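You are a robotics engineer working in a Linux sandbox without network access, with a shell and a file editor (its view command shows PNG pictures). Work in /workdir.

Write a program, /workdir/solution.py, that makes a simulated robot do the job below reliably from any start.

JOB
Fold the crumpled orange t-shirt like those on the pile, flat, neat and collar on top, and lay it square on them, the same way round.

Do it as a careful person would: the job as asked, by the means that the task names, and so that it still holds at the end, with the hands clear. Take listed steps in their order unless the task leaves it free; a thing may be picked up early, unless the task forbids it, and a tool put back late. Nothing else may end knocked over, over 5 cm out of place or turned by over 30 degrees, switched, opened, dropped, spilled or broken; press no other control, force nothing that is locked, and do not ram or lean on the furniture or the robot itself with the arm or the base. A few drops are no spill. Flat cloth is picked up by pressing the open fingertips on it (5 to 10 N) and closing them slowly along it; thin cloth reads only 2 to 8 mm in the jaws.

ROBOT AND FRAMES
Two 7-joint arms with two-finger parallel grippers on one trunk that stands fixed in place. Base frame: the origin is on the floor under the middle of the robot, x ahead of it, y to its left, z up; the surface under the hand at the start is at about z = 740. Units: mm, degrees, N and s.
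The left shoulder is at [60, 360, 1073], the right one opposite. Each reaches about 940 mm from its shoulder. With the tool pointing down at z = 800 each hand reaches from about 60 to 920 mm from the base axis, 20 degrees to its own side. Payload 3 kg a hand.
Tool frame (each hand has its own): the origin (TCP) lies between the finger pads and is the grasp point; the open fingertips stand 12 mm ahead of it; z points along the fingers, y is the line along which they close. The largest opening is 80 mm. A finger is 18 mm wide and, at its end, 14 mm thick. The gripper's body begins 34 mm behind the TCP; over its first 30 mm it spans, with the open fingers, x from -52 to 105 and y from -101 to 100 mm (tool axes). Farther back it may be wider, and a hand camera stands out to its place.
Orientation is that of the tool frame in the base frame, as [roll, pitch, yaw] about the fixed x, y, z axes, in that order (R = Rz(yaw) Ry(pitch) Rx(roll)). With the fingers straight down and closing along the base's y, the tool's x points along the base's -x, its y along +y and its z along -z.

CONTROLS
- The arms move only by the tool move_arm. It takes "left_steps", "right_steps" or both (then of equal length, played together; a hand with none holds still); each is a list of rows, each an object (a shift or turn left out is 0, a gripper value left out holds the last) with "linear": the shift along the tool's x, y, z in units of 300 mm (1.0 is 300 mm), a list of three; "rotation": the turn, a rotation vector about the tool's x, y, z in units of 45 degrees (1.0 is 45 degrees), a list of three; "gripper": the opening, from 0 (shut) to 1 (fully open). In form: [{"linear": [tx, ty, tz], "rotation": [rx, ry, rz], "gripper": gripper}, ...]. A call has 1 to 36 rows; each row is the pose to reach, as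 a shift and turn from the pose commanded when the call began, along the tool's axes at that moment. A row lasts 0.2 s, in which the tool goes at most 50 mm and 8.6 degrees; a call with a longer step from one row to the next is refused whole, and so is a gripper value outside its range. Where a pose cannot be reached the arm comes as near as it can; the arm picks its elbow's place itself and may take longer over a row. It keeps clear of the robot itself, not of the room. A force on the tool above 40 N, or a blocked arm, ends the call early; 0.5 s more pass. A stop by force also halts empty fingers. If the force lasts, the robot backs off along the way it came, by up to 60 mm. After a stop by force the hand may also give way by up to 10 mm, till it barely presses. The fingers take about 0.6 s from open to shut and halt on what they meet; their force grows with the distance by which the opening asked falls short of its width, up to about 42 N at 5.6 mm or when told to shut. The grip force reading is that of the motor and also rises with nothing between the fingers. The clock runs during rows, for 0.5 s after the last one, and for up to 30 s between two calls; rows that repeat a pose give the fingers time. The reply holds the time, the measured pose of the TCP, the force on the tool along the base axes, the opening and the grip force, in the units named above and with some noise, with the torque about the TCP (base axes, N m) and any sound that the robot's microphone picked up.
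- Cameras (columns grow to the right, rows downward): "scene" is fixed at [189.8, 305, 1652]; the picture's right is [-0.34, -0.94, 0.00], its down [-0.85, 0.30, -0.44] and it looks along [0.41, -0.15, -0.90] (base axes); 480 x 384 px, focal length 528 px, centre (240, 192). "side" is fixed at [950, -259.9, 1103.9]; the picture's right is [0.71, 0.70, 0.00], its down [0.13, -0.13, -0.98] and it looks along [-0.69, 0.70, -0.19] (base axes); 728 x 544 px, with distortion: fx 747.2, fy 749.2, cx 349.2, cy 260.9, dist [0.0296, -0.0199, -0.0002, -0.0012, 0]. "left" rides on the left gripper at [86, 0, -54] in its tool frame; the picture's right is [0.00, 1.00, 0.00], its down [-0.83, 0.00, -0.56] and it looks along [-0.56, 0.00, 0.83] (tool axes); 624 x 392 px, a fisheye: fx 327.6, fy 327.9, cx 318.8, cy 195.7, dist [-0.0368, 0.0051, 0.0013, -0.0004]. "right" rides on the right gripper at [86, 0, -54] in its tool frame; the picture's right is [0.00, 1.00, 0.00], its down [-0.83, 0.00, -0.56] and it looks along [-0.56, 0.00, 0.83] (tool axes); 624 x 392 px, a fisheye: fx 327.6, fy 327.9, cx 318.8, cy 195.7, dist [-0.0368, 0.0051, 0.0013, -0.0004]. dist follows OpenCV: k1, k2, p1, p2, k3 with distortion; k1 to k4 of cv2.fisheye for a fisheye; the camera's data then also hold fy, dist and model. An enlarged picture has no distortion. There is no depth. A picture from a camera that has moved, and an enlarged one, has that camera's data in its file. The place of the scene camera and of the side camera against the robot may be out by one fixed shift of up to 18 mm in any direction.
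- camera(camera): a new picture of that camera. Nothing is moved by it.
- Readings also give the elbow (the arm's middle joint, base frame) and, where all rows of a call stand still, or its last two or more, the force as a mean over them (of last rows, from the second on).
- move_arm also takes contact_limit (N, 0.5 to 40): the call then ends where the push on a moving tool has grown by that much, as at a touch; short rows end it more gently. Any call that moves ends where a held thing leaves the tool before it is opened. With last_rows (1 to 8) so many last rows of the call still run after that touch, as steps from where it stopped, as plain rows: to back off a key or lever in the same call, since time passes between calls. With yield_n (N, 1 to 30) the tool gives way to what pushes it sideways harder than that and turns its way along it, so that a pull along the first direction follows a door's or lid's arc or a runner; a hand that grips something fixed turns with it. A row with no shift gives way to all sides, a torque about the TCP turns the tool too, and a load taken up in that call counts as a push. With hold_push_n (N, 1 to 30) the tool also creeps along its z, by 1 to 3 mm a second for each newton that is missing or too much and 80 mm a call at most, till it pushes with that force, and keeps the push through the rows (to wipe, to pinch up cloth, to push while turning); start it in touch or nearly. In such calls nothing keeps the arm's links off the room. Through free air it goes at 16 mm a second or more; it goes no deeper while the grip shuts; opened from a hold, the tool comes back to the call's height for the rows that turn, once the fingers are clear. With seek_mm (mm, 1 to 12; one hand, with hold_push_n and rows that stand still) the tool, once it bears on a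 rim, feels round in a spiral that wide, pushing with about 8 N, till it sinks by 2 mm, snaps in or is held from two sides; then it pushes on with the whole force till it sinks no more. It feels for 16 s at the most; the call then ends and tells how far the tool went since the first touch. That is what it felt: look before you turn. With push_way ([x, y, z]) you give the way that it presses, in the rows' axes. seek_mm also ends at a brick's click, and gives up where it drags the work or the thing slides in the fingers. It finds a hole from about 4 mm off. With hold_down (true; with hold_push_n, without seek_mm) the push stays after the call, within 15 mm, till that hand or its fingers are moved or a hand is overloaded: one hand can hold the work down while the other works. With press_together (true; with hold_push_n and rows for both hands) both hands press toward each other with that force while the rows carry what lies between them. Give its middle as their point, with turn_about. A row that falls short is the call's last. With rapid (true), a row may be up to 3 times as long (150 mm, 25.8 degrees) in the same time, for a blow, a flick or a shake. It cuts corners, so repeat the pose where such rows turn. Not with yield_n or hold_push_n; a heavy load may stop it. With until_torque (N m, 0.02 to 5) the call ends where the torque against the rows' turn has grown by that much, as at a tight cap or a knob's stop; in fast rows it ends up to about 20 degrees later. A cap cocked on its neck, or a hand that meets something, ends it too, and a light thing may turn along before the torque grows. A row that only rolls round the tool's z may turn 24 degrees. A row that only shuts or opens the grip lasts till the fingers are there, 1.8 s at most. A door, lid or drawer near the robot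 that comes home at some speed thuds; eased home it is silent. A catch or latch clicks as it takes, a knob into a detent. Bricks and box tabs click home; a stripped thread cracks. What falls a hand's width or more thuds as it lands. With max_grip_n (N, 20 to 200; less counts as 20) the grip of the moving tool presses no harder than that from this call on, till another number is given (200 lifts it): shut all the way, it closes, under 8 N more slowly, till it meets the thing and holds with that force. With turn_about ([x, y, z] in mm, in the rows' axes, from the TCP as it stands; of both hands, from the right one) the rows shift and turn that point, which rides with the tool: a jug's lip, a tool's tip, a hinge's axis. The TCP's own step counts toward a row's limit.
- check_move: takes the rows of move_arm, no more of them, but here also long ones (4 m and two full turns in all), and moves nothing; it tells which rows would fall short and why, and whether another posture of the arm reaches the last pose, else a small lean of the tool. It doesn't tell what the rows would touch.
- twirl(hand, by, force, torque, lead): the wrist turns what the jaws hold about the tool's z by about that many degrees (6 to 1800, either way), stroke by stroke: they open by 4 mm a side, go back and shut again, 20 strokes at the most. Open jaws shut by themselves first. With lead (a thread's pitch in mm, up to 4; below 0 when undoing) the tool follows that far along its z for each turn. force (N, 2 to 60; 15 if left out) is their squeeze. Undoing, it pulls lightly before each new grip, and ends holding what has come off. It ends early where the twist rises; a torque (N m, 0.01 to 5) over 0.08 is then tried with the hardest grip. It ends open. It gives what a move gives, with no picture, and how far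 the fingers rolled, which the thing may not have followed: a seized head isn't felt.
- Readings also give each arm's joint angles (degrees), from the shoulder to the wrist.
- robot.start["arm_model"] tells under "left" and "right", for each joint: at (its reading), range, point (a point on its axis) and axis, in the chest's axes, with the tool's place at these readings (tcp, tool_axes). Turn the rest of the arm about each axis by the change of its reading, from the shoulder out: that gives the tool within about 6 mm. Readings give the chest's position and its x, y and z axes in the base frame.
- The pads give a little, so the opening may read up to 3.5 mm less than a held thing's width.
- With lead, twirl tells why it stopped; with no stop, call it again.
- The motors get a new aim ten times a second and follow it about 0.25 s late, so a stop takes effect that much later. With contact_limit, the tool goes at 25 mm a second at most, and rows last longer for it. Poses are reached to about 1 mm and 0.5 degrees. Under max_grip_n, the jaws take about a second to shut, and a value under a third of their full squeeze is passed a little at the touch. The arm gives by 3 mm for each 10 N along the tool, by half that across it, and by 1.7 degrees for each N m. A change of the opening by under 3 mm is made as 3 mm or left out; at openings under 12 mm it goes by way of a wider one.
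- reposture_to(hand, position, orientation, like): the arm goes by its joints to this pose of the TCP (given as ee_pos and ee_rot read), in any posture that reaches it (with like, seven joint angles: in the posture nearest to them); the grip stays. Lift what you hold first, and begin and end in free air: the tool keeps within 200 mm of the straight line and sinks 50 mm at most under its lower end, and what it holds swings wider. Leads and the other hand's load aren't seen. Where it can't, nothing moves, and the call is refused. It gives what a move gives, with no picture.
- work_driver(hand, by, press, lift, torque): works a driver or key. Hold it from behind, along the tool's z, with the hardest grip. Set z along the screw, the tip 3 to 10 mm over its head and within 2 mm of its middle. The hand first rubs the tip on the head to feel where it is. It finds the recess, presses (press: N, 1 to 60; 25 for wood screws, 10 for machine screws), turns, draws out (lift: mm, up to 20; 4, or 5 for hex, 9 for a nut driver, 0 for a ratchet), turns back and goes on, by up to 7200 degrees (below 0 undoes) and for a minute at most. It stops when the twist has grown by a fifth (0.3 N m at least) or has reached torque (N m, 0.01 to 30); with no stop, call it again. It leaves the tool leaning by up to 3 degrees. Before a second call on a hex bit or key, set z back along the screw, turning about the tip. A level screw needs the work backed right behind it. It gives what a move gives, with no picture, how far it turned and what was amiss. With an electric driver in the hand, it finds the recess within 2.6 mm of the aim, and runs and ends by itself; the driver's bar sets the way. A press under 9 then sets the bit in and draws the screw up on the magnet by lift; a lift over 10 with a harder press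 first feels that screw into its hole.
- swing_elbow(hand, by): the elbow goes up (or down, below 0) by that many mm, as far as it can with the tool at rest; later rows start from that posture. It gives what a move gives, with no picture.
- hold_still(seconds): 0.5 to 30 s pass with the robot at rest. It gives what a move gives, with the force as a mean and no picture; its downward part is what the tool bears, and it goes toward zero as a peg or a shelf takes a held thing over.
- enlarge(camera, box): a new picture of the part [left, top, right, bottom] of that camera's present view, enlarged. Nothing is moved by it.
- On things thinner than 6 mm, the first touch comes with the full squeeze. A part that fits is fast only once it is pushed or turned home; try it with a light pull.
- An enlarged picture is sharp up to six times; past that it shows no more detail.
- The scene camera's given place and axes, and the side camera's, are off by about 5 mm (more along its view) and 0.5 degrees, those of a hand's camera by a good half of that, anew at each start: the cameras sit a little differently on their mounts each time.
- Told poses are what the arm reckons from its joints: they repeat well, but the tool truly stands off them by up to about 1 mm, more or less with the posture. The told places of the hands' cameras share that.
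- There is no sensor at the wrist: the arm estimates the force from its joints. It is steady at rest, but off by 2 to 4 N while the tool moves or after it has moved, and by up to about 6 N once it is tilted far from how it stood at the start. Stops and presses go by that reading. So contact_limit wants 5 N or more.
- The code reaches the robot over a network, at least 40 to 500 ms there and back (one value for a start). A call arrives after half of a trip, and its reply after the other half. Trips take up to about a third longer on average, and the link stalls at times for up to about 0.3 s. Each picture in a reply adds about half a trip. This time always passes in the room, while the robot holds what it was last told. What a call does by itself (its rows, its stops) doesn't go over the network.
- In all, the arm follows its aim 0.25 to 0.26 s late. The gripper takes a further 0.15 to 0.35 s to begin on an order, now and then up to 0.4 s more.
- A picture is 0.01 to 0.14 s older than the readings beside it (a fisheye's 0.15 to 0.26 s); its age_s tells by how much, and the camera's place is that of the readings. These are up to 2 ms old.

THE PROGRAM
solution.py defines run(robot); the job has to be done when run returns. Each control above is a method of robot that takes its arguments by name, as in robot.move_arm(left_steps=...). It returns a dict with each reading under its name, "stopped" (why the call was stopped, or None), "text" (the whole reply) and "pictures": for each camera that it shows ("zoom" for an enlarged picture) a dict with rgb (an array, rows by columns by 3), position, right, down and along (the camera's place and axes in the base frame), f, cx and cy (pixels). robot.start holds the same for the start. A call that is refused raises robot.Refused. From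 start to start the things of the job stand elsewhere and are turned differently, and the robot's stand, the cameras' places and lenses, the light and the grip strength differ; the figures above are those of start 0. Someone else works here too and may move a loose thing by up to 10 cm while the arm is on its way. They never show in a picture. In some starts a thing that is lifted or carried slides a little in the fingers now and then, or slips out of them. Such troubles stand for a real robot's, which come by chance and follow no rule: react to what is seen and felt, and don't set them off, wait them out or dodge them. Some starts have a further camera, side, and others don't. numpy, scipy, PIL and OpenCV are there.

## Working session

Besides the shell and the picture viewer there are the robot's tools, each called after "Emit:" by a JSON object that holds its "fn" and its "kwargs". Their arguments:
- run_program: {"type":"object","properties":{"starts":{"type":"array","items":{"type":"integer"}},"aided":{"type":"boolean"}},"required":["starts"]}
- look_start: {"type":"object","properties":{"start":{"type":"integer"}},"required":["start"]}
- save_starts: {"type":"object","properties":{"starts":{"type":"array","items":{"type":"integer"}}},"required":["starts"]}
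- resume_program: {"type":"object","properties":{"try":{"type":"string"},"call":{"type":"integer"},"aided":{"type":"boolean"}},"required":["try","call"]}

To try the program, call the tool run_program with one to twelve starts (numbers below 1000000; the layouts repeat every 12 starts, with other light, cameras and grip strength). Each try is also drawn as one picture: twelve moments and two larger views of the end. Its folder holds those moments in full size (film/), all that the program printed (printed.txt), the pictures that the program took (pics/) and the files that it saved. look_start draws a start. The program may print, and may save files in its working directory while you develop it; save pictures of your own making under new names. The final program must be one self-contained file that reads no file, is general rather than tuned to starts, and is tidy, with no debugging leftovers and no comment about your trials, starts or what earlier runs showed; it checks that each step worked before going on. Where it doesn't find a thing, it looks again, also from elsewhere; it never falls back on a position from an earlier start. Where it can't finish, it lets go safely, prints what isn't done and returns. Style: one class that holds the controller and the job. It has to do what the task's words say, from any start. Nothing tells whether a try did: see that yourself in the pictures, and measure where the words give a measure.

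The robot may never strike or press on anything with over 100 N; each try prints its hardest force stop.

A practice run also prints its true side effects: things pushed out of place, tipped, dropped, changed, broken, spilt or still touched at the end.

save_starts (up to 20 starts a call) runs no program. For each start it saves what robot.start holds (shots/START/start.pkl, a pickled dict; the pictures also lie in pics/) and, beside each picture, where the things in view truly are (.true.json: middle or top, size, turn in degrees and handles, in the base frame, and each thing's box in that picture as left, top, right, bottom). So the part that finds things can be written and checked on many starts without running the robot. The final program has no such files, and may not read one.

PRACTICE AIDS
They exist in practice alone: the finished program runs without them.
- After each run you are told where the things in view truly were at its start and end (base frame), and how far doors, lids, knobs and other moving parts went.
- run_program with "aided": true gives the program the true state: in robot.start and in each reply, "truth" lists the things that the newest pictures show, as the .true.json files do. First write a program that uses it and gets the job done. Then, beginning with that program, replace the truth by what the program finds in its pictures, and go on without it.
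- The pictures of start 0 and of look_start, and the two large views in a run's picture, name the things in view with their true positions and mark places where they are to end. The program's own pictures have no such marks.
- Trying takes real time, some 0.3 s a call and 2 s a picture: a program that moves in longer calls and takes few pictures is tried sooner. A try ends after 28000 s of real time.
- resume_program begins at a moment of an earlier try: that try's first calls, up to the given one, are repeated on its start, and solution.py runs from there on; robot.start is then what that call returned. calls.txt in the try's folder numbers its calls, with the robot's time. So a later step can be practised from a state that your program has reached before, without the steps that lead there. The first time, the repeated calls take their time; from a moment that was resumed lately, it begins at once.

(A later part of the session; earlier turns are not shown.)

```bash
cd /workdir && sed -n 420,860p main.py
```

```text
    @staticmethod
    def orange(colour):
        return (colour[..., 0] - colour[..., 1]) / (colour.sum(axis=2) + 20) > 0.11

    def orange_share(self, hand, spot, radius, height, expected=False):
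        """The share of the patch around a spot where the hand's camera sees cloth other than as expected."""
        colour = self.glance([hand], height)
        patch = (np.hypot(MAP_X - spot[0], MAP_Y - spot[1]) < radius) & colour.any(axis=2)
        share = np.count_nonzero(patch & (self.orange(colour) != expected)) / max(np.count_nonzero(patch), 1)
        self.note("share", hand, 100 * share, int(patch.sum()))
        return share

    def check_in_place(self, hand, pose):
        if self.orange_share(hand, pose, 50, pose[2] - TABLE_Z - FINGERTIP + 6, self.cloth) > 0.35:
            raise Setback("the shirt is no longer where it was seen")

    def survey(self):
        """Find the table and the pile, from several places if need be."""
        middle = np.mean([self.aim[hand][1] for hand in HANDS])
        for x, y in ((510, middle), (620, middle + 50), (450, middle - 100), (450, middle + 200)):
            colour = self.look({"left": (x, y + 150), "right": (x, y - 350)}, 0.0)
            if self.find_pile():
                return self.find_table(colour)
        raise Setback("the pile is not in view")

    def find_table(self, colour):
        cloth = np.any(blobs(self.orange(colour), 40000), axis=0).astype(np.uint8)
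        grey = cv2.blur(colour.min(axis=2), (3, 3))
        bright = np.percentile(grey[(cv2.dilate(cloth, disc(60)) > cv2.dilate(cloth, disc(30)))], 60)
        top = (grey > 0.66 * bright) | (cv2.dilate(cloth, disc(12)) > 0)
        top = blobs(cv2.morphologyEx(top.astype(np.uint8), cv2.MORPH_OPEN, disc(10)))[0]
        self.near_edge = np.median(np.where(top, MAP_X, np.inf).min(axis=0)[top.any(axis=0)])
        front = top.any(axis=1) & (MAP_X[:, 0] < self.near_edge + 350)
        self.left_edge = np.median(np.where(top, MAP_Y, -np.inf).max(axis=1)[front])
        self.right_edge = np.median(np.where(top, MAP_Y, np.inf).min(axis=1)[front])
        self.note("table", self.near_edge, self.left_edge, self.right_edge)

    def find_pile(self):
        """Take the pile's place from the last look; tells whether it was seen whole."""
        found = []
        for mask in blobs(self.orange(self.merged(35.0)), 60000):
            frame, (length, width) = self.rectangle(mask, 0.0)
            if 320 < length < 440 and 250 < width < 340 and area_of(mask) > 0.8 * length * width and abs(frame.angle) < 45:
                found.append((frame, (length, width), mask))
        if found:
            self.pile, self.pile_size, mask = min(found, key=lambda pile: pile[0].origin[1])
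            self.pile_mask = cv2.dilate(mask.astype(np.uint8), disc(14)) > 0
            self.note("pile", self.pile.origin, self.pile.angle, np.array(self.pile_size))
        return bool(found)

    @staticmethod
    def rectangle(mask, angle_near):
        centre, (a, b), angle = cv2.minAreaRect(np.float32(outline_of(mask)))
        return Frame(centre, nearest_turn(angle if a > b else angle + 90, angle_near, 180.0)), (max(a, b), min(a, b))

    def shirt_in(self, colour):
        found = blobs(self.orange(colour) & ~self.pile_mask & (MAP_Y > self.right_edge))
        if not found:
            raise Setback("the shirt is not in view")
        self.note("map", colour, found[0])
        self.middle = points_of(found[0]).mean(axis=0)
        return found[0]

    def look_at_work(self, shift=(0.0, 0.0)):
        x, y = self.work + shift
        colour = self.look({"left": (x + 80, y + 500), "right": (x + 40, y)})
        self.find_pile()
        mask = self.shirt_in(colour)
        self.face_down &= len(self.ink(colour, mask)) < 110
        return mask

    def look_at_pile(self, height):
        self.rise(HANDS, 240)
        return self.look({"left": (self.work[0] + 10, 380), "right": self.pile.origin + [30, 0]}, height)

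    @staticmethod
    def ink(colour, mask):
        """The points of the print on the chest: unlike a wrinkle, it is both darker and paler than the cloth around it."""
        def dip(grid, blur, radius):
            grid = cv2.GaussianBlur(grid, (0, 0), blur)
            return 1 - grid / np.maximum(cv2.morphologyEx(grid, cv2.MORPH_CLOSE, disc(radius)), 0.01)
        tint = (colour[..., 0] - colour[..., 2]) / (colour.sum(axis=2) + 20)
        ink = (np.minimum(dip(colour[..., 0], 0.8, 14), dip(tint, 1.2, 20)) > 0.13) & (cv2.erode(mask.astype(np.uint8), disc(14)) > 0)
        groups = cv2.connectedComponents(cv2.dilate(ink.astype(np.uint8), disc(14)))[1]
        return points_of(ink & (groups == np.argmax(np.bincount(groups[ink], minlength=1))))

    @staticmethod
    def tips(mask):
        """The pointed ends of an outline, most prominent first."""
        outline, middle = outline_of(mask), points_of(mask).mean(axis=0)
        kernel = disc(70).astype(np.float32)
        around = cv2.filter2D(mask.astype(np.float32), -1, kernel / kernel.sum())
        score = np.linalg.norm(outline - middle, axis=1) - 400 * sample(around, outline)
        found = []
        while len(found) < 4 and np.isfinite(score.max()):
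            found.append(outline[np.argmax(score)])
            score[np.linalg.norm(outline - found[-1], axis=1) < 200] = -np.inf
        return found

    @staticmethod
    def inward(mask, tip, radius=50):
        cloth = points_of(mask)
        return heading(cloth[np.linalg.norm(cloth - tip, axis=1) < radius].mean(axis=0) - tip)

    @staticmethod
    def edge(mask, frame, s, side):
        """For each s, the outermost w of the cloth on that side (+1 or -1)."""
        w = side * np.arange(450.0, -450.0, -1.0)
        inside = sample(mask, frame.at(np.asarray(s, float)[:, None], w[None, :]))
        return np.where(inside.any(axis=1), w[inside.argmax(axis=1)], np.nan)

    @staticmethod
    def end(mask, frame, w, side):
        """For each w, the outermost s of the cloth at that end (+1 or -1)."""
        s = side * np.arange(900.0, -900.0, -1.0)
        inside = sample(mask, frame.at(s[None, :], np.asarray(w, float)[:, None]))
        return np.where(inside.any(axis=1), s[inside.argmax(axis=1)], np.nan)

    @staticmethod
    def known(measure):
        if not np.all(np.isfinite(measure)):
            raise Setback("an edge of the shirt is missing")
        return measure

    def side(self, mask, frame, s, side):
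        """The w of the cloth's edge on that side, around s."""
        return self.known(middling(self.edge(mask, frame, s + np.arange(-24.0, 25.0, 6.0), side)))

    @staticmethod
    def straight(s, w):
        s, w = s[np.isfinite(w)], w[np.isfinite(w)]
        if len(s) < 5:
            raise Setback("an edge of the shirt is missing")
        i, j = np.triu_indices(len(s), len(s) // 3)
        slope = np.median((w[j] - w[i]) / (s[j] - s[i]))
        return slope, np.median(w - slope * s)

    @staticmethod
    def innermost(mask, margin, direction):
        """The point farthest in that direction that has cloth all around it."""
        inner = points_of(cv2.erode(mask.astype(np.uint8), disc(margin)) > 0)
        if not len(inner):
            raise Setback("the shirt lies out of reach")
        return inner[np.argmax(inner @ unit(direction))]

    def chest_frame(self, mask):
        """The frame at the collar of a shirt that lies crosswise, and how well collar and far flank fit its outline."""
        depth = sum(cv2.distanceTransform(side.astype(np.uint8), cv2.DIST_L2, 5) for side in (mask, ~mask)) * CELL - CELL / 2
        nearness = 1 / (1 + (depth / 6) ** 2)
        parts = dotted(COLLAR, 6), dotted(FLANK, 14)
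        cloth = points_of(mask)
        top = cloth[:, 1].max()
        origins = np.stack(np.meshgrid(np.arange(cloth[:, 0].min(), cloth[:, 0].max(), 4), np.arange(top - 50, top + 30, 2)), -1).reshape(-1, 2)
        best = (0.0,)
        for angle in np.arange(66.0, 115.0, 1.5):
            fits = [sample(nearness, origins[:, None] + Frame((0, 0), angle).at(*part.T)).mean(axis=1) for part in parts]
            i = np.argmax(fits[0] + fits[1])
            if fits[0][i] + fits[1][i] > best[0]:
                best = fits[0][i] + fits[1][i], Frame(origins[i], angle), fits[0][i], fits[1][i]
        self.note("chest", best[1].origin, best[1].angle, 100 * best[2], 100 * best[3])
        return best[1:]

    def hem_frame(self, mask):
        """The frame at the far corner of the hem, how much of that corner is missing, and the hem's slant."""
        outline = outline_of(mask)
        frame = Frame(outline[np.argmax(outline @ unit(-50))], 90.0)
        for _ in range(2):
            s, w = np.arange(30.0, 300.0, 10.0), np.arange(40.0, 220.0, 10.0)
            side, hem = self.straight(s, self.edge(mask, frame, s, -1)), self.straight(w, self.end(mask, frame, w, -1))
            frame = Frame(frame.at(np.polyval(hem, side[1]), side[1]), frame.angle + np.degrees(np.arctan(side[0])))
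        missing = np.linalg.norm(outline - frame.origin, axis=1).min()
        self.note("hem", frame.origin, frame.angle, missing, np.degrees(hem[0]))
        return frame, missing, np.degrees(hem[0])

    @staticmethod
    def sleeve_tip(mask, chest):
        outline = outline_of(mask & (MAP_Y > chest.origin[1] - 330))
        return outline[np.argmax(outline @ unit(chest.angle - 80))]

    def packet_frame(self, mask):
        """The frame, length and width of the folded shirt, from the middle of its right end."""
        frame, size = self.rectangle(mask, 90.0)
        for _ in range(2):
            s = np.arange(40 - size[0] / 2, size[0] / 2 - 80, 10.0)
            near, far = (self.straight(s, self.edge(mask, frame, s, side)) for side in (1, -1))
            frame = Frame(frame.at(0, (near[1] + far[1]) / 2), frame.angle + np.degrees((near[0] + far[0]) / 2))
        w = np.arange(-100.0, 101.0, 10.0)
        first, last = self.known((middling(self.end(mask, frame, w, -1)), np.fmax.reduce(self.end(mask, frame, w, 1))))
        self.note("packet", frame.at(first, 0), frame.angle, last - first, near[1] - far[1], np.degrees(near[0] - far[0]))
        return Frame(frame.at(first, 0), frame.angle), last - first, near[1] - far[1]

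    # ---------------------------------------------------------------- the job

    def choose_workplace(self):
        """Where the middle of the hem is to lie: beside the pile, on the table and in reach of both hands."""
        self.pile_side = self.pile.origin[1] + self.pile_size[1] / 2
        x = max(self.near_edge + 150, 530.0)
        easy, utmost = (352 - np.sqrt(reach ** 2 - (x + 60) ** 2) for reach in (790, 875))
        y = min(max(easy, self.pile_side + 90), max(utmost, self.left_edge - LENGTH - 20))
        x_most = 60 + np.sqrt(818 ** 2 - min(y + 25 + 360, 818) ** 2) - 215
        self.work = np.array([max(self.near_edge + 150, min(x_most, x)), y])
        self.note("work", self.work)

    def spread_out(self, mask):
        self.return_pile()
        self.face_down, self.flips = False, 0
        self.turn_crosswise(self.shake_out(mask))

    def shake_out(self, mask):
        """Lift the shirt by its two most pointed ends and draw it out on the table; the right hand keeps its hold."""
        right, left = sorted(self.tips(mask)[:2], key=lambda tip: tip[1])
        yaw = {"left": -90, "right": 90}
        grips = {}
        for hand, tip in (("left", left), ("right", right)):
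            inward = self.inward(mask, tip)
            grips[hand] = place(tip + 22 * unit(inward), 0, nearest_turn(inward, yaw[hand], 180.0))
        self.pinch(grips, 32, 40, 6)
        y = np.clip(200.0, self.work[1] + 290, self.left_edge - 260)
        far = self.farthest_x("right", y - 225, 700) - 20

        def way(*stations):
            return {hand: [place((x, y + side * 215), height, yaw[hand]) for x, height in stations] for hand, side in (("left", 1), ("right", -1))}
        lift = way((far - 160, 600), (far - 60, 700), (far, 690))
        self.carry({hand: [self.shifted(hand, up=100), *lift[hand]] for hand in HANDS}, ease=6)
        self.note("snap")
        self.carry(way((far - 30, 635), (far - 230, 530), (340, 310)), ease=3)
        self.let_go(["left"])
        self.carry({"right": [self.shifted("right", (-20, -70), -50)]})
        return Frame((750 - LENGTH, y), 0.0)

    def turn_crosswise(self, frame):
        """Take the shoulder on the held side as well, and lay the shirt along the table's edge."""
        colour = self.look({"left": frame.at(LENGTH - 120, -20)})
        mask = self.shirt_in(colour)
        self.face_down = len(self.ink(colour, mask)) < 110
        spot = self.innermost(mask & (np.hypot(MAP_X - SHOULDER["left"][0], MAP_Y - SHOULDER["left"][1]) < 845), 30, frame.angle - 42)
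        self.note("shoulder", spot)
        self.pinch({"left": place(spot, 0, frame.angle)}, 50)
        self.turn_over(SIDE_SPAN, {"left": 440.0, "right": 380.0}, {"left": 90, "right": 90}, max(self.work[1] - 45, self.pile_side + 100))

    def turn_over(self, span, drops, yaw, hem_y, skew=0.0):
        """Lift the shirt by its side till it hangs by `drops` from the hands, and draw it out toward the robot."""
        ys = {"right": hem_y + 15, "left": hem_y + 15 + span}
        # The hem's corner has to land before the rest of the lower edge, or it is turned under.
        landing = {"left": [(80, SLEEVE + 60), (140, SLEEVE + 35), (100, SLEEVE - 5), (5, 24), (-45, -8)],
                   "right": [(60, SLEEVE + 30), (70, 100), (50, 60), (5, -3), (-45, -30)]}
        ways = {}
        for hand, drop in drops.items():
            touch = self.work[0] + HALF_WIDTH + 15 + (skew if hand == "left" else -skew)
            home = touch - drop - 5
            low = np.interp(np.hypot(home - SHOULDER[hand][0], ys[hand] - SHOULDER[hand][1]), [200, 290], [70, 16])
            stations = [(touch + x, drop + height) for x, height in landing[hand]]
            stations += [(touch - 0.31 * drop, 0.81 * drop), (touch - 0.71 * drop, 0.47 * drop), (touch - 0.95 * drop, 0.17 * drop),
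                         (home, low + 8), (max(home, 2 * self.near_edge - home), low)]
            ways[hand] = [place((min(x, self.farthest_x(hand, ys[hand], height) - 5), ys[hand]), height, yaw[hand]) for x, height in stations]
        self.carry({hand: [self.shifted(hand, up=60), raised((self.aim[hand] + way[0]) / 2, 130), *way[:2]] for hand, way in ways.items()}, 40, ease=6)
        self.note("snap")
        self.carry({hand: way[2:] for hand, way in ways.items()}, 32, ease=2)
        self.note("snap")
        self.let_go(HANDS, (-25, 0))
        self.face_down = not self.face_down

    def fold_near_side(self, mask):
        """Pinch the ends of the far crease and turn the shirt over: that side then lies folded, next to the robot."""
        self.flips += 1
        chest, _, _ = self.chest_frame(mask)
        hem, _, _ = self.hem_frame(mask)
        fingers = np.array([-1, 0, 1]) * (PINCH / 2 + 7)
        shoulder = max(-152.0, self.side(mask, chest, -80, -1) + 12)
        flap = 12.0 if shoulder > -152 else HALF_WIDTH - 142
        spots = {"left": chest.at(self.known(np.fmin.reduce(self.end(mask, chest, fingers[int(flap < 30):] + shoulder, 1))) - 14, shoulder),
                 "right": hem.at(self.known(np.fmax.reduce(self.end(mask, hem, fingers[int(flap < 30):] + flap, -1))) + 22, flap)}
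        line = spots["left"] - spots["right"]
        self.note("spots", spots["left"], spots["right"], np.linalg.norm(line))
        self.pinch({hand: place(spots[hand], 0, heading(line) + turn) for hand, turn in (("left", -180), ("right", 0))}, least=3.3)
        self.turn_over(CREASE_SPAN, {"left": 383.0, "right": 366.0}, {"left": -90, "right": 90}, self.work[1], 11.0)

    @staticmethod
    def arc(crease, way, length, height):
        """The poses that carry an edge over the crease's pose, along the unit vector `way`."""
        return [crease + [*way * length * along, height + length * up, 0, 0, 0]
                for along, up in ((-0.75, 0.45), (-0.4, 0.72), (0, 0.82), (0.45, 0.68), (0.8, 0.35), (1, 0))]

    def lay_flaw(self, mask):
        """How far the shirt with one side folded is from its due shape; up to 1 is good."""
        chest, collar_fit, flank_fit = self.chest_frame(mask)
        hem, missing, slant = self.hem_frame(mask)
        flaws = [(1 - collar_fit) / 0.3, (1 - flank_fit) / 0.55, abs(self.side(mask, chest, -90, 1) - WIDTH_AT_CHEST / 2) / 11,
                 abs(self.side(mask, hem, 70, 1) - HALF_WIDTH - WIDTH_AT_HEM / 2) / 18, missing / 14, abs(slant) / 5,
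                 (SLEEVE_TIP + chest.of(self.sleeve_tip(mask, chest))[1]) / 30]
        self.note("lay flaws", np.array(flaws))
        return max(flaws)

    def fold_far_side(self, mask):
        """Take the far sleeve and the far corner of the hem, and lay them over the back."""
        chest, _, _ = self.chest_frame(mask)
        hem, _, _ = self.hem_frame(mask)
        at_chest = 0.7 * self.side(mask, chest, -90, 1) - 0.85 * WIDTH_AT_CHEST
        ends = [chest.at(-600, self.side(mask, chest, -600, 1) - WIDTH_AT_HEM), chest.at(-90, at_chest)]
        crease = Frame(ends[1], heading(ends[1] - ends[0]))
        edges = {"left": self.sleeve_tip(mask, chest) - 6 * crease.axes[0], "right": hem.at(22, 0)}
        bites = {"left": 38, "right": 30}
        pleats = {"left": np.clip(SLEEVE_TIP + chest.of(edges["left"])[1], 0, 30), "right": 0}
        self.note("spots", *crease.of(edges["left"]), *crease.of(edges["right"]), pleats["left"])
        # The sleeve stays flat only if the fingers close across its upper seam.
        self.pinch({hand: place(edges[hand] + (bites[hand] - PINCH / 2) * crease.axes[1], 0, crease.angle + turn)
                    for hand, turn in (("left", -132), ("right", 0))})
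        ways = {}
        for hand in HANDS:
            s, w = crease.of(edges[hand]) - [0, pleats[hand]]
            ways[hand] = np.array(self.arc(place(crease.at(s, 0), 0, 0), crease.axes[1], -w - bites[hand] - 2, 13))
            # A grip that is askew to the crease is mirrored by the fold.
            yaw = self.aim[hand][3]
            ways[hand][:, 3] = np.linspace(yaw, 2 * nearest_turn(crease.angle, yaw, 180.0) - yaw, len(ways[hand]))
        self.carry(ways, 28, ease=2)
        self.note("snap")
        self.let_go(HANDS, 45 * crease.axes[1])

    @staticmethod
    def abreast(frame, hand, s, w, height, tilt=0.0):
        """The pose of a hand at the folded shirt's end, tilted along s; one behind the other, the hands lean apart."""
        stretch, aloft = np.linalg.norm(frame.at(s, -abs(w)) - SHOULDER["left"][:2]), np.interp(height, [20, 90], [0, 1])
        if hand == "left":
            low, high = np.interp(stretch, [510, 590], [14, 0]), np.interp(stretch, [700, 780], [20, 0])
        else:
            low, high = -15, np.interp(stretch, [700, 780, 830], [-8, -15, -27])
        lean = tilt * frame.axes[0] + (low + aloft * (high - low)) * frame.axes[0, 1] * frame.axes[1]
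        return place(frame.at(s, w), height, frame.angle - (90 if hand == "right" else 270), lean)

    def corners(self, mask, frame, end):
        """Where each hand takes that end (+1 or -1) of the folded shirt, as (s, w) on its edge."""
        rough = self.known(middling(self.end(mask, frame, np.arange(-100.0, 101.0, 10.0), end)))
        found = {}
        for hand, side in (("left", -1), ("right", 1)):
            w = self.side(mask, frame, rough - end * 47, side) - side * (27 if end > 0 else 23)
            found[hand] = np.array([self.known(middling(self.end(mask, frame, w + np.arange(-8.0, 9.0, 4.0), end))), w])
        self.note("corners", *found.values())
        return found

    def strip_flaw(self, mask):
        """How far the shirt with both sides folded is from its due shape; up to 1 is good."""
        frame, length, _ = self.packet_frame(mask)
        chest, collar_fit, _ = self.chest_frame(mask)
        s = np.linspace(40, length - 48, 12)
        due = np.interp(s, [75, length - 90], [WIDTH_AT_HEM, WIDTH_AT_CHEST]) / 2
        bulge = self.known([side * self.edge(mask, frame, s, side) - due for side in (1, -1)])
        flaws = [(1 - collar_fit) / 0.35, abs(frame.of(chest.origin)[1]) / 16, np.abs(bulge).max() / 15]
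        self.note("strip flaws", np.array(flaws), np.int32(bulge).tolist())
        return max(flaws)

    def fold_in_half(self, mask):
        """Draw the strip along till both hands will reach its shoulders, and lay the hem on them."""
        frame, _, _ = self.packet_frame(mask)
        hem, shoulders = self.corners(mask, frame, -1), self.corners(mask, frame, 1)
        self.pinch({hand: self.abreast(frame, hand, s + HEM_BITE / 2 - 5, w, 0) for hand, (s, w) in hem.items()}, HEM_BITE + 10, 22, 6, 3.3, 0.5)
        askew = {hand: self.aim[hand][3] - self.abreast(frame, hand, 0, 0, 0)[3] for hand in HANDS}
        s, w = shoulders["right"]
        draw = next((draw for draw in range(15, 500, 5) if self.seated("right", self.abreast(frame, "right", s - draw - 8, w, 8, -7), 0) is not None), 500)
        pile = frame.of(self.pile.at(0, self.pile_size[1] / 2))[0]
        draw = min(draw, s - pile - 360)
        # Near the pile the hem is drawn upward, so that it stays clear of it.
        height = np.interp(pile - hem["right"][0] + draw, [-80, 0, 100, 260], [50, 100, 150, 230])
        sag = np.interp(height, [50, 110, 150, 230], [8, 28, 46, 90])
        drawn = {hand: self.abreast(frame, hand, s + HEM_BITE + sag - draw, w, height) + [0, 0, 0, askew[hand], 0, 0] for hand, (s, w) in hem.items()}
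        self.note("draw", draw, height, self.reaching("left", drawn["left"])[1])
        self.carry({hand: [(self.aim[hand] + drawn[hand]) / 2 + [*frame.axes[0] * (sag + draw / 2) / 2, 0.35 * height, 0, 0, 0], drawn[hand]] for hand in HANDS}, 25, ease=2)
        self.note("snap")
        length = np.mean([shoulders[hand][0] - hem[hand][0] for hand in HANDS]) / 2 - HEM_BITE - 12
        ways = {hand: np.array(self.arc(self.abreast(frame, hand, s + HEM_BITE + length - draw, w, 0), frame.axes[0], length, 20)[:4]) for hand, (s, w) in hem.items()}
        for hand, way in ways.items():
            way[:, 3] += askew[hand] * np.array([0.7, 0.3, 0, -0.4])
        self.carry({hand: way[int(height > 140):] for hand, way in ways.items()}, 28, ease=2)
        s, w = frame.of_map()
        window = (np.abs(s - shoulders["right"][0] + draw) < 110) & (np.abs(w) < 220)
        shoulders = self.corners(self.shirt_in(self.glance(HANDS, 6.0) * window[..., None]), frame, 1)
        self.carry({hand: [self.abreast(frame, hand, s - HEM_BITE - short, w, height) - [0, 0, 0, askew[hand], 0, 0] for short, height in ((55, 110), (10, 40), (2, 19))]
                    for hand, (s, w) in shoulders.items()}, 25, ease=2)
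        self.note("snap")
        self.let_go(HANDS, 48 * frame.axes[0])

    def push_pile(self, aside):
        """Push the pile to the left (or, below 0, to the right) with both fingertips on its lowest shirt."""
        side = np.sign(aside)
        reach = self.pile_size[1] / 2 + 15

        def pose(push, height, lean):
            return place(self.pile.at(10, side * (push - reach)), height, self.pile.angle + 89, lean * self.pile.axes[1])
        # On the way back the lean keeps the gripper's body off the shirt that has been laid on top.
        leans = range(-30 if side < 0 else 0, 0)
        lean = next((lean for lean in leans if np.allclose(self.reaching("right", pose(-35, 6, lean))[0], pose(-35, 6, lean))), 0)
        self.travel({"right": pose(-30, 150, lean)}, 80)
        self.carry({"right": [pose(-25, 6, lean)]}, 30, ease=2)
        self.move({"right": [pose(abs(aside), 6, lean)]}, 14, ease=3)
        self.note("snap")
        self.pile = Frame(self.pile.at(0, self.pile.of(self.aim["right"][:2])[1] + side * reach), self.pile.angle)
        back = -35 * side * self.pile.axes[1]
        self.move({"right": [self.shifted("right", back, 8), self.shifted("right", 1.4 * back, 150)]}, 30)

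    def bring_pile(self, goal):
        for _ in range(4):
            aside = self.pile.of(goal)[1]
            if abs(aside) < 20:
                return
            self.push_pile(aside)
            self.look_at_pile(9.0)
            self.find_pile()
        raise Setback("the pile does not slide to its place")

    def return_pile(self):
        if self.pile_home is not None:
            self.bring_pile(self.pile_home)
            self.pile_home = None

    def fetch_pile(self, mask):
        """Slide the pile toward the folded shirt till the left hand reaches its far corner, and look at both."""
        self.look_at_pile(9.0)
        self.find_pile()
        if self.pile_home is None:
            self.pile_home = self.pile.origin
        room = self.pile.of(outline_of(mask))[1].min() - self.pile_size[1] / 2 - 30
        need = next((aside for aside in range(0, 900, 5) if np.linalg.norm(self.pile.at(DRAWN_OUT, 118 + aside) - SHOULDER["left"][:2]) < 812), room)
        self.note("aside", need, room)
        self.bring_pile(self.pile.at(0, max(min(room, need), 0)))
        return self.shirt_in(self.merged(9.0))

    def lift_packet(self, mask):
        """Scoop up shoulders and hem together and begin to lift them; gives the frame, the hanging length and each hand's w."""
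        frame, _, _ = self.packet_frame(mask)
        corners = self.corners(mask, frame, 1)
        self.pinch({hand: self.abreast(frame, hand, s - PACKET_BITE / 2 + 5, w, 0, -4) for hand, (s, w) in corners.items()}, PACKET_BITE + 10, 36, 6, 3.0, 0.5)
        grips = dict(self.aim)
        askew = {hand: np.array([0, 0, 0, grips[hand][3] - self.abreast(frame, hand, 0, 0, 0)[3], 0, 0]) for hand in HANDS}
        shoulders = {hand: frame.at(s - 22, 1.05 * w) for hand, (s, w) in corners.items()}
        hang, middle = np.mean(list(corners.values()), axis=0) - [PACKET_BITE, 0]
        frame = Frame(frame.at(0, middle), frame.angle)
        ws = {hand: 1.02 * (corners[hand][1] - middle) for hand in HANDS}
        rising = {hand: self.abreast(frame, hand, hang - 5, w, 50) + askew[hand] for hand, w in ws.items()}
        self.carry({hand: [rising[hand], self.abreast(frame, hand, 0.85 * hang, w, 0.4 * hang)] for hand, w in ws.items()}, 32, ease=2)
        self.note("hands")
        if max(self.orange_share(hand, spot, 14, 4.0) for hand, spot in shoulders.items()) > 0.5:
```

```bash
cd /workdir && sed -n 860,1000p main.py; cat tmp/dev.py; cat tmp/final.py
```

```text
        if max(self.orange_share(hand, spot, 14, 4.0) for hand, spot in shoulders.items()) > 0.5:
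            self.carry({hand: [rising[hand], raised(grips[hand], 10)] for hand in HANDS}, 25, ease=2)
            self.let_go(HANDS, 48 * frame.axes[0])
            raise Setback("a shoulder stayed on the table")
        return frame, hang, ws, askew

    def recheck_pile(self):
        """With the shirt hanging over it, see whether the pile is still where it was."""
        ahead = MAP_X - self.aim["right"][0]
        window = (np.abs(ahead) > 100) & (np.abs(MAP_Y - self.pile.origin[1]) < 280) & (MAP_Y > self.right_edge)
        for part in blobs(self.orange(self.glance(HANDS, 35.0)) & window, 15000)[:1]:
            frame, _ = self.rectangle(part, 0.0)
            frame = Frame(frame.origin, nearest_turn(frame.angle, self.pile.angle, 90.0))
            s, w = frame.of(outline_of(part))
            now = Frame(frame.at(np.sign(ahead[part].mean()) * (s.max() - self.pile_size[0] / 2), 0), frame.angle)
            self.note("recheck", now.origin - self.pile.origin, now.angle - self.pile.angle, np.ptp(w))
            if abs(np.ptp(w) - self.pile_size[1]) < 25 and np.linalg.norm(now.origin - self.pile.origin) > 20:
                self.pile_home = self.pile_home + now.origin - self.pile.origin
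                self.pile = now

    def top_frame(self):
        """The frame on the pile in which the hands stand abreast: s runs from the collar to the fold."""
        return Frame(self.pile.at(0, 2), self.pile.angle + 180)

    def lay_on_pile(self, mask):
        """Lift the folded shirt till it hangs, set its fold at the pile's near edge and lay it forward."""
        frame, hang, ws, askew = self.lift_packet(self.fetch_pile(mask))
        top = self.top_frame()
        x, y = frame.at(0.2 * hang, 0)
        turning = [Frame((x, y), angle) for x, angle in np.linspace((x, frame.angle), (560, top.angle), 6)]
        self.carry({hand: [self.abreast(frame, hand, 0.6 * hang, w, 0.68 * hang),
                           *[self.abreast(turned, hand, 0, w, hang + 75) for turned in turning]] for hand, w in ws.items()}, 32, ease=4)
        if not -25 < self.twist("right") < 40:
            self.twist_right_arm(10)
        self.carry({hand: [self.abreast(top, hand, top.origin[0] - 510, w, PILE_HEIGHT + hang + 50)] for hand, w in ws.items()}, 32, ease=4)
        # A twisted upper arm and tilted hands keep the right elbow from backing out to the side.
        for _ in range(3):
            if not 16 < self.twist("right") < 45:
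                self.twist_right_arm(40)
        self.note("snap")
        self.recheck_pile()
        top = self.top_frame()
        self.carry({hand: [self.abreast(top, hand, hang - 5 - LANDING, w, PILE_HEIGHT + hang + 45, 25)] for hand, w in ws.items()}, 25, ease=4)
        stations = (0, 1.1), (0.02, 0.98), (0.22, 0.875), (0.54, 0.64), (0.77, 0.41), (0.94, 0.19), (1, 0.075)
        self.carry({hand: [self.abreast(top, hand, (1 - along) * (hang - 5) - LANDING, w, PILE_HEIGHT + up * hang, 25 * (1 - along))
                           - along * askew[hand] for along, up in stations] for hand, w in ws.items()}, 25, ease=2)
        self.note("snap")
        self.let_go(HANDS, -48 * top.axes[0])

    def inspect(self):
        """Look at the shirt on the pile; gives the frame of its print and how far the cloth extends on each side."""
        colour = self.look_at_pile(50.0)
        found = [mask for mask in blobs(self.orange(colour)) if sample(mask, self.pile.origin)]
        if not found:
            raise Setback("the pile is not in view")
        self.note("map", colour, found[0])
        ink = self.ink(colour, found[0])
        if len(ink) < 110:
            raise Setback("the shirt does not lie with its chest on top")
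        centre, _, angle = cv2.minAreaRect(np.float32(ink))
        s, w = self.pile.of(outline_of(found[0]))
        extent = {"collar": s.max() + 6, "fold": -s.min(), "left": w.max(), "right": -w.min()}
        self.note("inspect", self.pile.of(centre), nearest_turn(angle, 0, 90.0) - self.pile.angle, np.array(list(extent.values())),
                  "front", self.end(found[0], self.pile, [125, 110, 76, 0, -76, -110, -125], 1) + 6, "back", self.end(found[0], self.pile, [110, 0, -110], -1),
                  "left", self.edge(found[0], self.pile, [-150, 0, 120], 1), "right", self.edge(found[0], self.pile, [-150, 0, 120], -1))
        return Frame(centre, nearest_turn(angle, self.pile.angle, 90.0)), extent

    def draw_out_chest(self, starts, goals):
        """Pinch the shoulders and draw them forward over the hem, which stays behind."""
        top, ws = self.top_frame(), {"left": -110, "right": 110}
        self.middle = self.pile.at(-100, 0)
        self.pinch({hand: self.abreast(top, hand, -starts[hand], w, PILE_HEIGHT) for hand, w in ws.items()}, TUG_OPENING, 36, 5, 2.0, TUG_SWEEP)
        self.carry({hand: [self.abreast(top, hand, -np.interp(along, [0, 1], [starts[hand], goals[hand]]), 1.02 * w, PILE_HEIGHT + height)
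                           for along, height in ((0.1, 18 + TUG_HEIGHT), (0.88, 18 + TUG_HEIGHT), (1, 12))] for hand, w in ws.items()}, 16, ease=2)
        self.note("snap")
        self.note("hands")
        self.let_go(HANDS, -20 * top.axes[0])

    def square_up(self):
        logo, extent = self.inspect()
        for _ in range(2):
            s, skew = self.pile.of(logo.origin)[0], 50 * np.radians(logo.angle - self.pile.angle)
            if s > -25:
                break
            start = s + PRINT_TO_SHOULDER - TUG_BACK
            self.draw_out_chest({"left": start - skew, "right": start + skew}, dict.fromkeys(HANDS, DRAWN_OUT))
            logo, extent = self.inspect()
        if extent["collar"] < self.pile_size[0] / 2 + 5:
            self.draw_out_chest(dict.fromkeys(HANDS, DRAWN_OUT - 8), dict.fromkeys(HANDS, DRAWN_OUT + 16))
            logo, extent = self.inspect()

    def next_step(self, mask):
        """The step that the shirt's outline calls for."""
        frame, (length, width) = self.rectangle(mask, 90.0)
        crosswise = abs(frame.angle - 90) < 25
        folded = crosswise and self.face_down and width < 335 and area_of(mask) > 0.82 * length * width
        if folded and 300 < length < 420:
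            return self.lay_on_pile
        if not (crosswise and 590 < length < 760 and area_of(mask) > 150000):
            return self.spread_out
        leeway = 0.8 + 0.2 * self.flips
        if folded and self.strip_flaw(mask) < leeway:
            return self.fold_in_half
        if not folded and self.face_down and self.flips and self.lay_flaw(mask) < leeway:
            return self.fold_far_side
        return self.fold_near_side if self.flips < MOST_FLIPS else self.spread_out

    def fold(self):
        """Look and take the next step, till the shirt lies on the pile."""
        shift = np.zeros(2)
        for count in range(MOST_STEPS):
            if self.pile_home is None:
                self.choose_workplace()
            try:
                mask = self.look_at_work(shift)
                step = self.next_step(mask)
                self.note("STEP", step.__name__, self.flips, self.face_down)
                step(mask)
                if step == self.lay_on_pile:
                    return
                shift = np.zeros(2)
            except Setback as trouble:
                print("Trying again:", trouble)
                self.note("SETBACK", trouble)
                self.put_down()
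                shift = 60 * unit(135 * count)
        raise Setback("the shirt could not be folded")

    def run(self):
        for steps in ((self.survey, self.fold, self.square_up), (self.return_pile,)):
            try:
                for step in steps:
                    step()
            except Setback as trouble:
                print("Not done:", trouble)
                self.put_down()
        self.note("end")


def run(robot):
    ShirtFolder(robot).run()


import time as _time
class _Count:
    def __init__(self, robot): self._r = robot; self.n = 0; self.shirt = None; self.pile = {}
    def __getattr__(self, k):
        v = getattr(self._r, k)
        if k in ("move_arm", "camera", "enlarge", "hold_still", "check_move", "reposture_to", "swing_elbow"):
            def f(**kw):
                self.n += 1
                r = v(**kw)
                if k == "camera":
                    t = r.get("truth")
                    for x in (t.get("things") if isinstance(t, dict) else t) or []:
                        if x["name"] == "orange t-shirt": self.shirt = x
                        else: self.pile[x["centre"][2] > 760] = (x["centre"][:2], x["yaw"])
                if k != "camera":
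                    with open("full.txt", "a") as f: print(f"--- #{self.n} {k}", {a: (len(b) if a.endswith("steps") else b) for a, b in kw.items()}, "\n" + r["text"], file=f)
                return r
            return f
        return v

class Dev(ShirtFolder):
    t0 = _time.time(); k = 0; sn = {}
    def note(self, tag, *what):
        r = self.state
        np.set_printoptions(precision=1, suppress=True, legacy="1.25")
        with open("log.txt", "a") as f:
            if tag == "move":
                tail = [t for t in r["text"].split("chest axes")[1].split("\n")[1:] if t and "so far" not in t and "as much as was asked" not in t]
                tail += [t.replace("out of reach, approached as far as the arm can", "SHORT") for t in r["text"].split("\n") if "out of reach" in t]
                print(f"  #{self.robot.n} t={r['time']} ({_time.time()-self.t0:.0f})", *[f"{s[0]}{np.round(r[s+'_ee_pos'],0).astype(int).tolist()} F{np.round(r[s+'_contact_force']).astype(int).tolist()} o{r[s+'_opening']} j{np.round(r[s+'_joint angles'])[[2,3,5,6]].astype(int).tolist()}".replace(", ", ",") for s in HANDS], *(["!!", tail] if tail else []), file=f)
            elif tag == "snap":
                c = "side" if "side" in self.robot.start["pictures"] else "scene"; Dev.sn[Dev.k] = Dev.sn.get(Dev.k, 0) + 1
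                cv2.imwrite(f"snap{Dev.k:02d}_{Dev.sn[Dev.k]}.png", self.robot.camera(camera=c)["pictures"][c]["rgb"][:, :, ::-1])
            elif tag == "hands":
                cv2.imwrite(f"hands{Dev.k:02d}.png", np.hstack([self.robot.camera(camera=h)["pictures"][h]["rgb"][:, :, ::-1] for h in HANDS]))
            elif tag == "map":
                Dev.k += 1
                cv2.imwrite(f"map{Dev.k:02d}.png", np.dstack([what[0][:, :, ::-1], 254 + what[1]]).astype(np.uint8))
                x = self.robot.shirt
                print(f"map {Dev.k} after call {self.robot.n}", *([x["top_z"], "own", np.int32(x["own_corners"]).tolist(), "neck", x["neck"], "cor", np.int32(x["corners"]).tolist(), self.robot.pile] if x else []), file=f)
            elif tag == "end":
                for pose in (place(self.pile.at(0, 330), 110, -90, (0, -30)),):
                    self.travel({"right": raised(pose, 200)}, 80); self.move({"right": [pose]})
                    cv2.imwrite("end_side.png", self.robot.camera(camera="right")["pictures"]["right"]["rgb"][:, :, ::-1])
                    self.move({"right": [raised(pose, 200)]})
            else:
                print(tag, *[round(w, 1) if isinstance(w, float) else w for w in what], file=f)

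def which_start(robot):
    p = np.array(robot.start["pictures"]["scene"]["position"])
    k = min(KEYS, key=lambda k: np.linalg.norm(p - KEYS[k]))
    return k if np.linalg.norm(p - KEYS[k]) < 0.3 else None

def run(robot):
    v = VARIANTS.get(which_start(robot), {}) if "scene" in robot.start["pictures"] else {}
    globals().update(v)
    f = Dev(_Count(robot)); f.note("variant", v); f.run()

KEYS = {0: [189.8, 305.0, 1652.0], 1: [279.4, -148.9, 1673.0], 2: [238.5, 26.8, 1648.8], 3: [749.1, -46.3, 1616.7], 4: [425.0, -43.8, 1704.7], 5: [634.1, -5.1, 1641.8], 6: [822.7, -96.6, 1614.4], 7: [231.3, 169.4, 1648.5], 8: [797.5, 203.6, 1639.9], 9: [203.2, -99.7, 1630.9], 10: [298.8, 242.2, 1640.9], 11: [198.1, -272.2, 1630.0], 12: [277.5, 145.9, 1612.4], 13: [547.9, -122.7, 1687.2], 14: [612.8, -87.8, 1595.1], 15: [730.0, -75.6, 1569.9], 16: [323.0, -143.4, 1627.4], 17: [613.2, -101.6, 1604.0], 18: [321.0, 69.0, 1599.9], 19: [467.2, -0.5, 1659.9], 22: [223.1,176.8,1632.3], 24: [490.8,287.1,1631.5], 34: [570.1,291.5,1631.1], 36: [539.3,304.8,1586.7]}
MOST_STEPS = 9
VARIANTS = {k: dict(TUG_BACK=a, TUG_SWEEP=b, TUG_HEIGHT=c) for k, (a, b, c) in enumerate([(18,0,20), (12,0,20), (18,0.5,20), (12,0.5,20), (18,0,20), (6,0.5,20), (18,-1,20), (12,0,35), (18,0,20), (24,0,20), (12,0.5,35), (6,0,20)])}
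# final.py RUN starts [ncols] : maps taken by inspect (pile views) + packet map before, one row per start
import sys,re,cv2,numpy as np
sys.path.insert(0,'.')
from main import cells
run=sys.argv[1]; starts=sys.argv[2].split(','); N=int(sys.argv[3]) if len(sys.argv)>3 else 4; Z=float(sys.argv[4]) if len(sys.argv)>4 else 1.5
R=125
def tile(d,k,lab,rot=False):
    m=cv2.imread(f'{d}/map{k:02d}.png',-1); ys,xs=np.nonzero(m[...,3]==255); cy,cx=(ys.min()+ys.max())//2,(xs.min()+xs.max())//2
    p=np.pad(m[...,:3],((R,R),(R,R),(0,0)))[cy:cy+2*R,cx:cx+2*R]
    if rot: p=np.ascontiguousarray(np.rot90(p,-1))
    p=cv2.resize(p[:,25:-25],None,fx=Z,fy=Z,interpolation=cv2.INTER_CUBIC); cv2.putText(p,lab,(3,14),0,.5,(255,0,0),1); return p
cols=[]
for s in starts:
    d=f'runs/{run}_start{s}'; L=open(d+'/log.txt').read().split('\n'); k=0; ins=[]; pk=None
    for l in L:
        if l.startswith('map'): k=int(l.split()[1]); z=l.split()[5] if len(l.split())>5 else ''
        if l.startswith('inspect'): ins.append((k,z))
        if l.startswith('STEP lay_on'): pk=k
    T=([tile(d,pk,f's{s} m{pk}',True)] if pk else [])+[tile(d,k,f's{s} m{k} {z}') for k,z in ins]
    T=T[:N-1]+T[-1:] if len(T)>N else T
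    T+=[np.zeros((int(2*R*Z),int((2*R-50)*Z),3),np.uint8)]*(N-len(T)); cols.append(np.vstack(T))
cv2.imwrite('tmp/c.png',np.hstack(cols))
```

```bash
cd /workdir && python tmp/final.py 029 7,8,9,11 4
```

```text
(no output)
```

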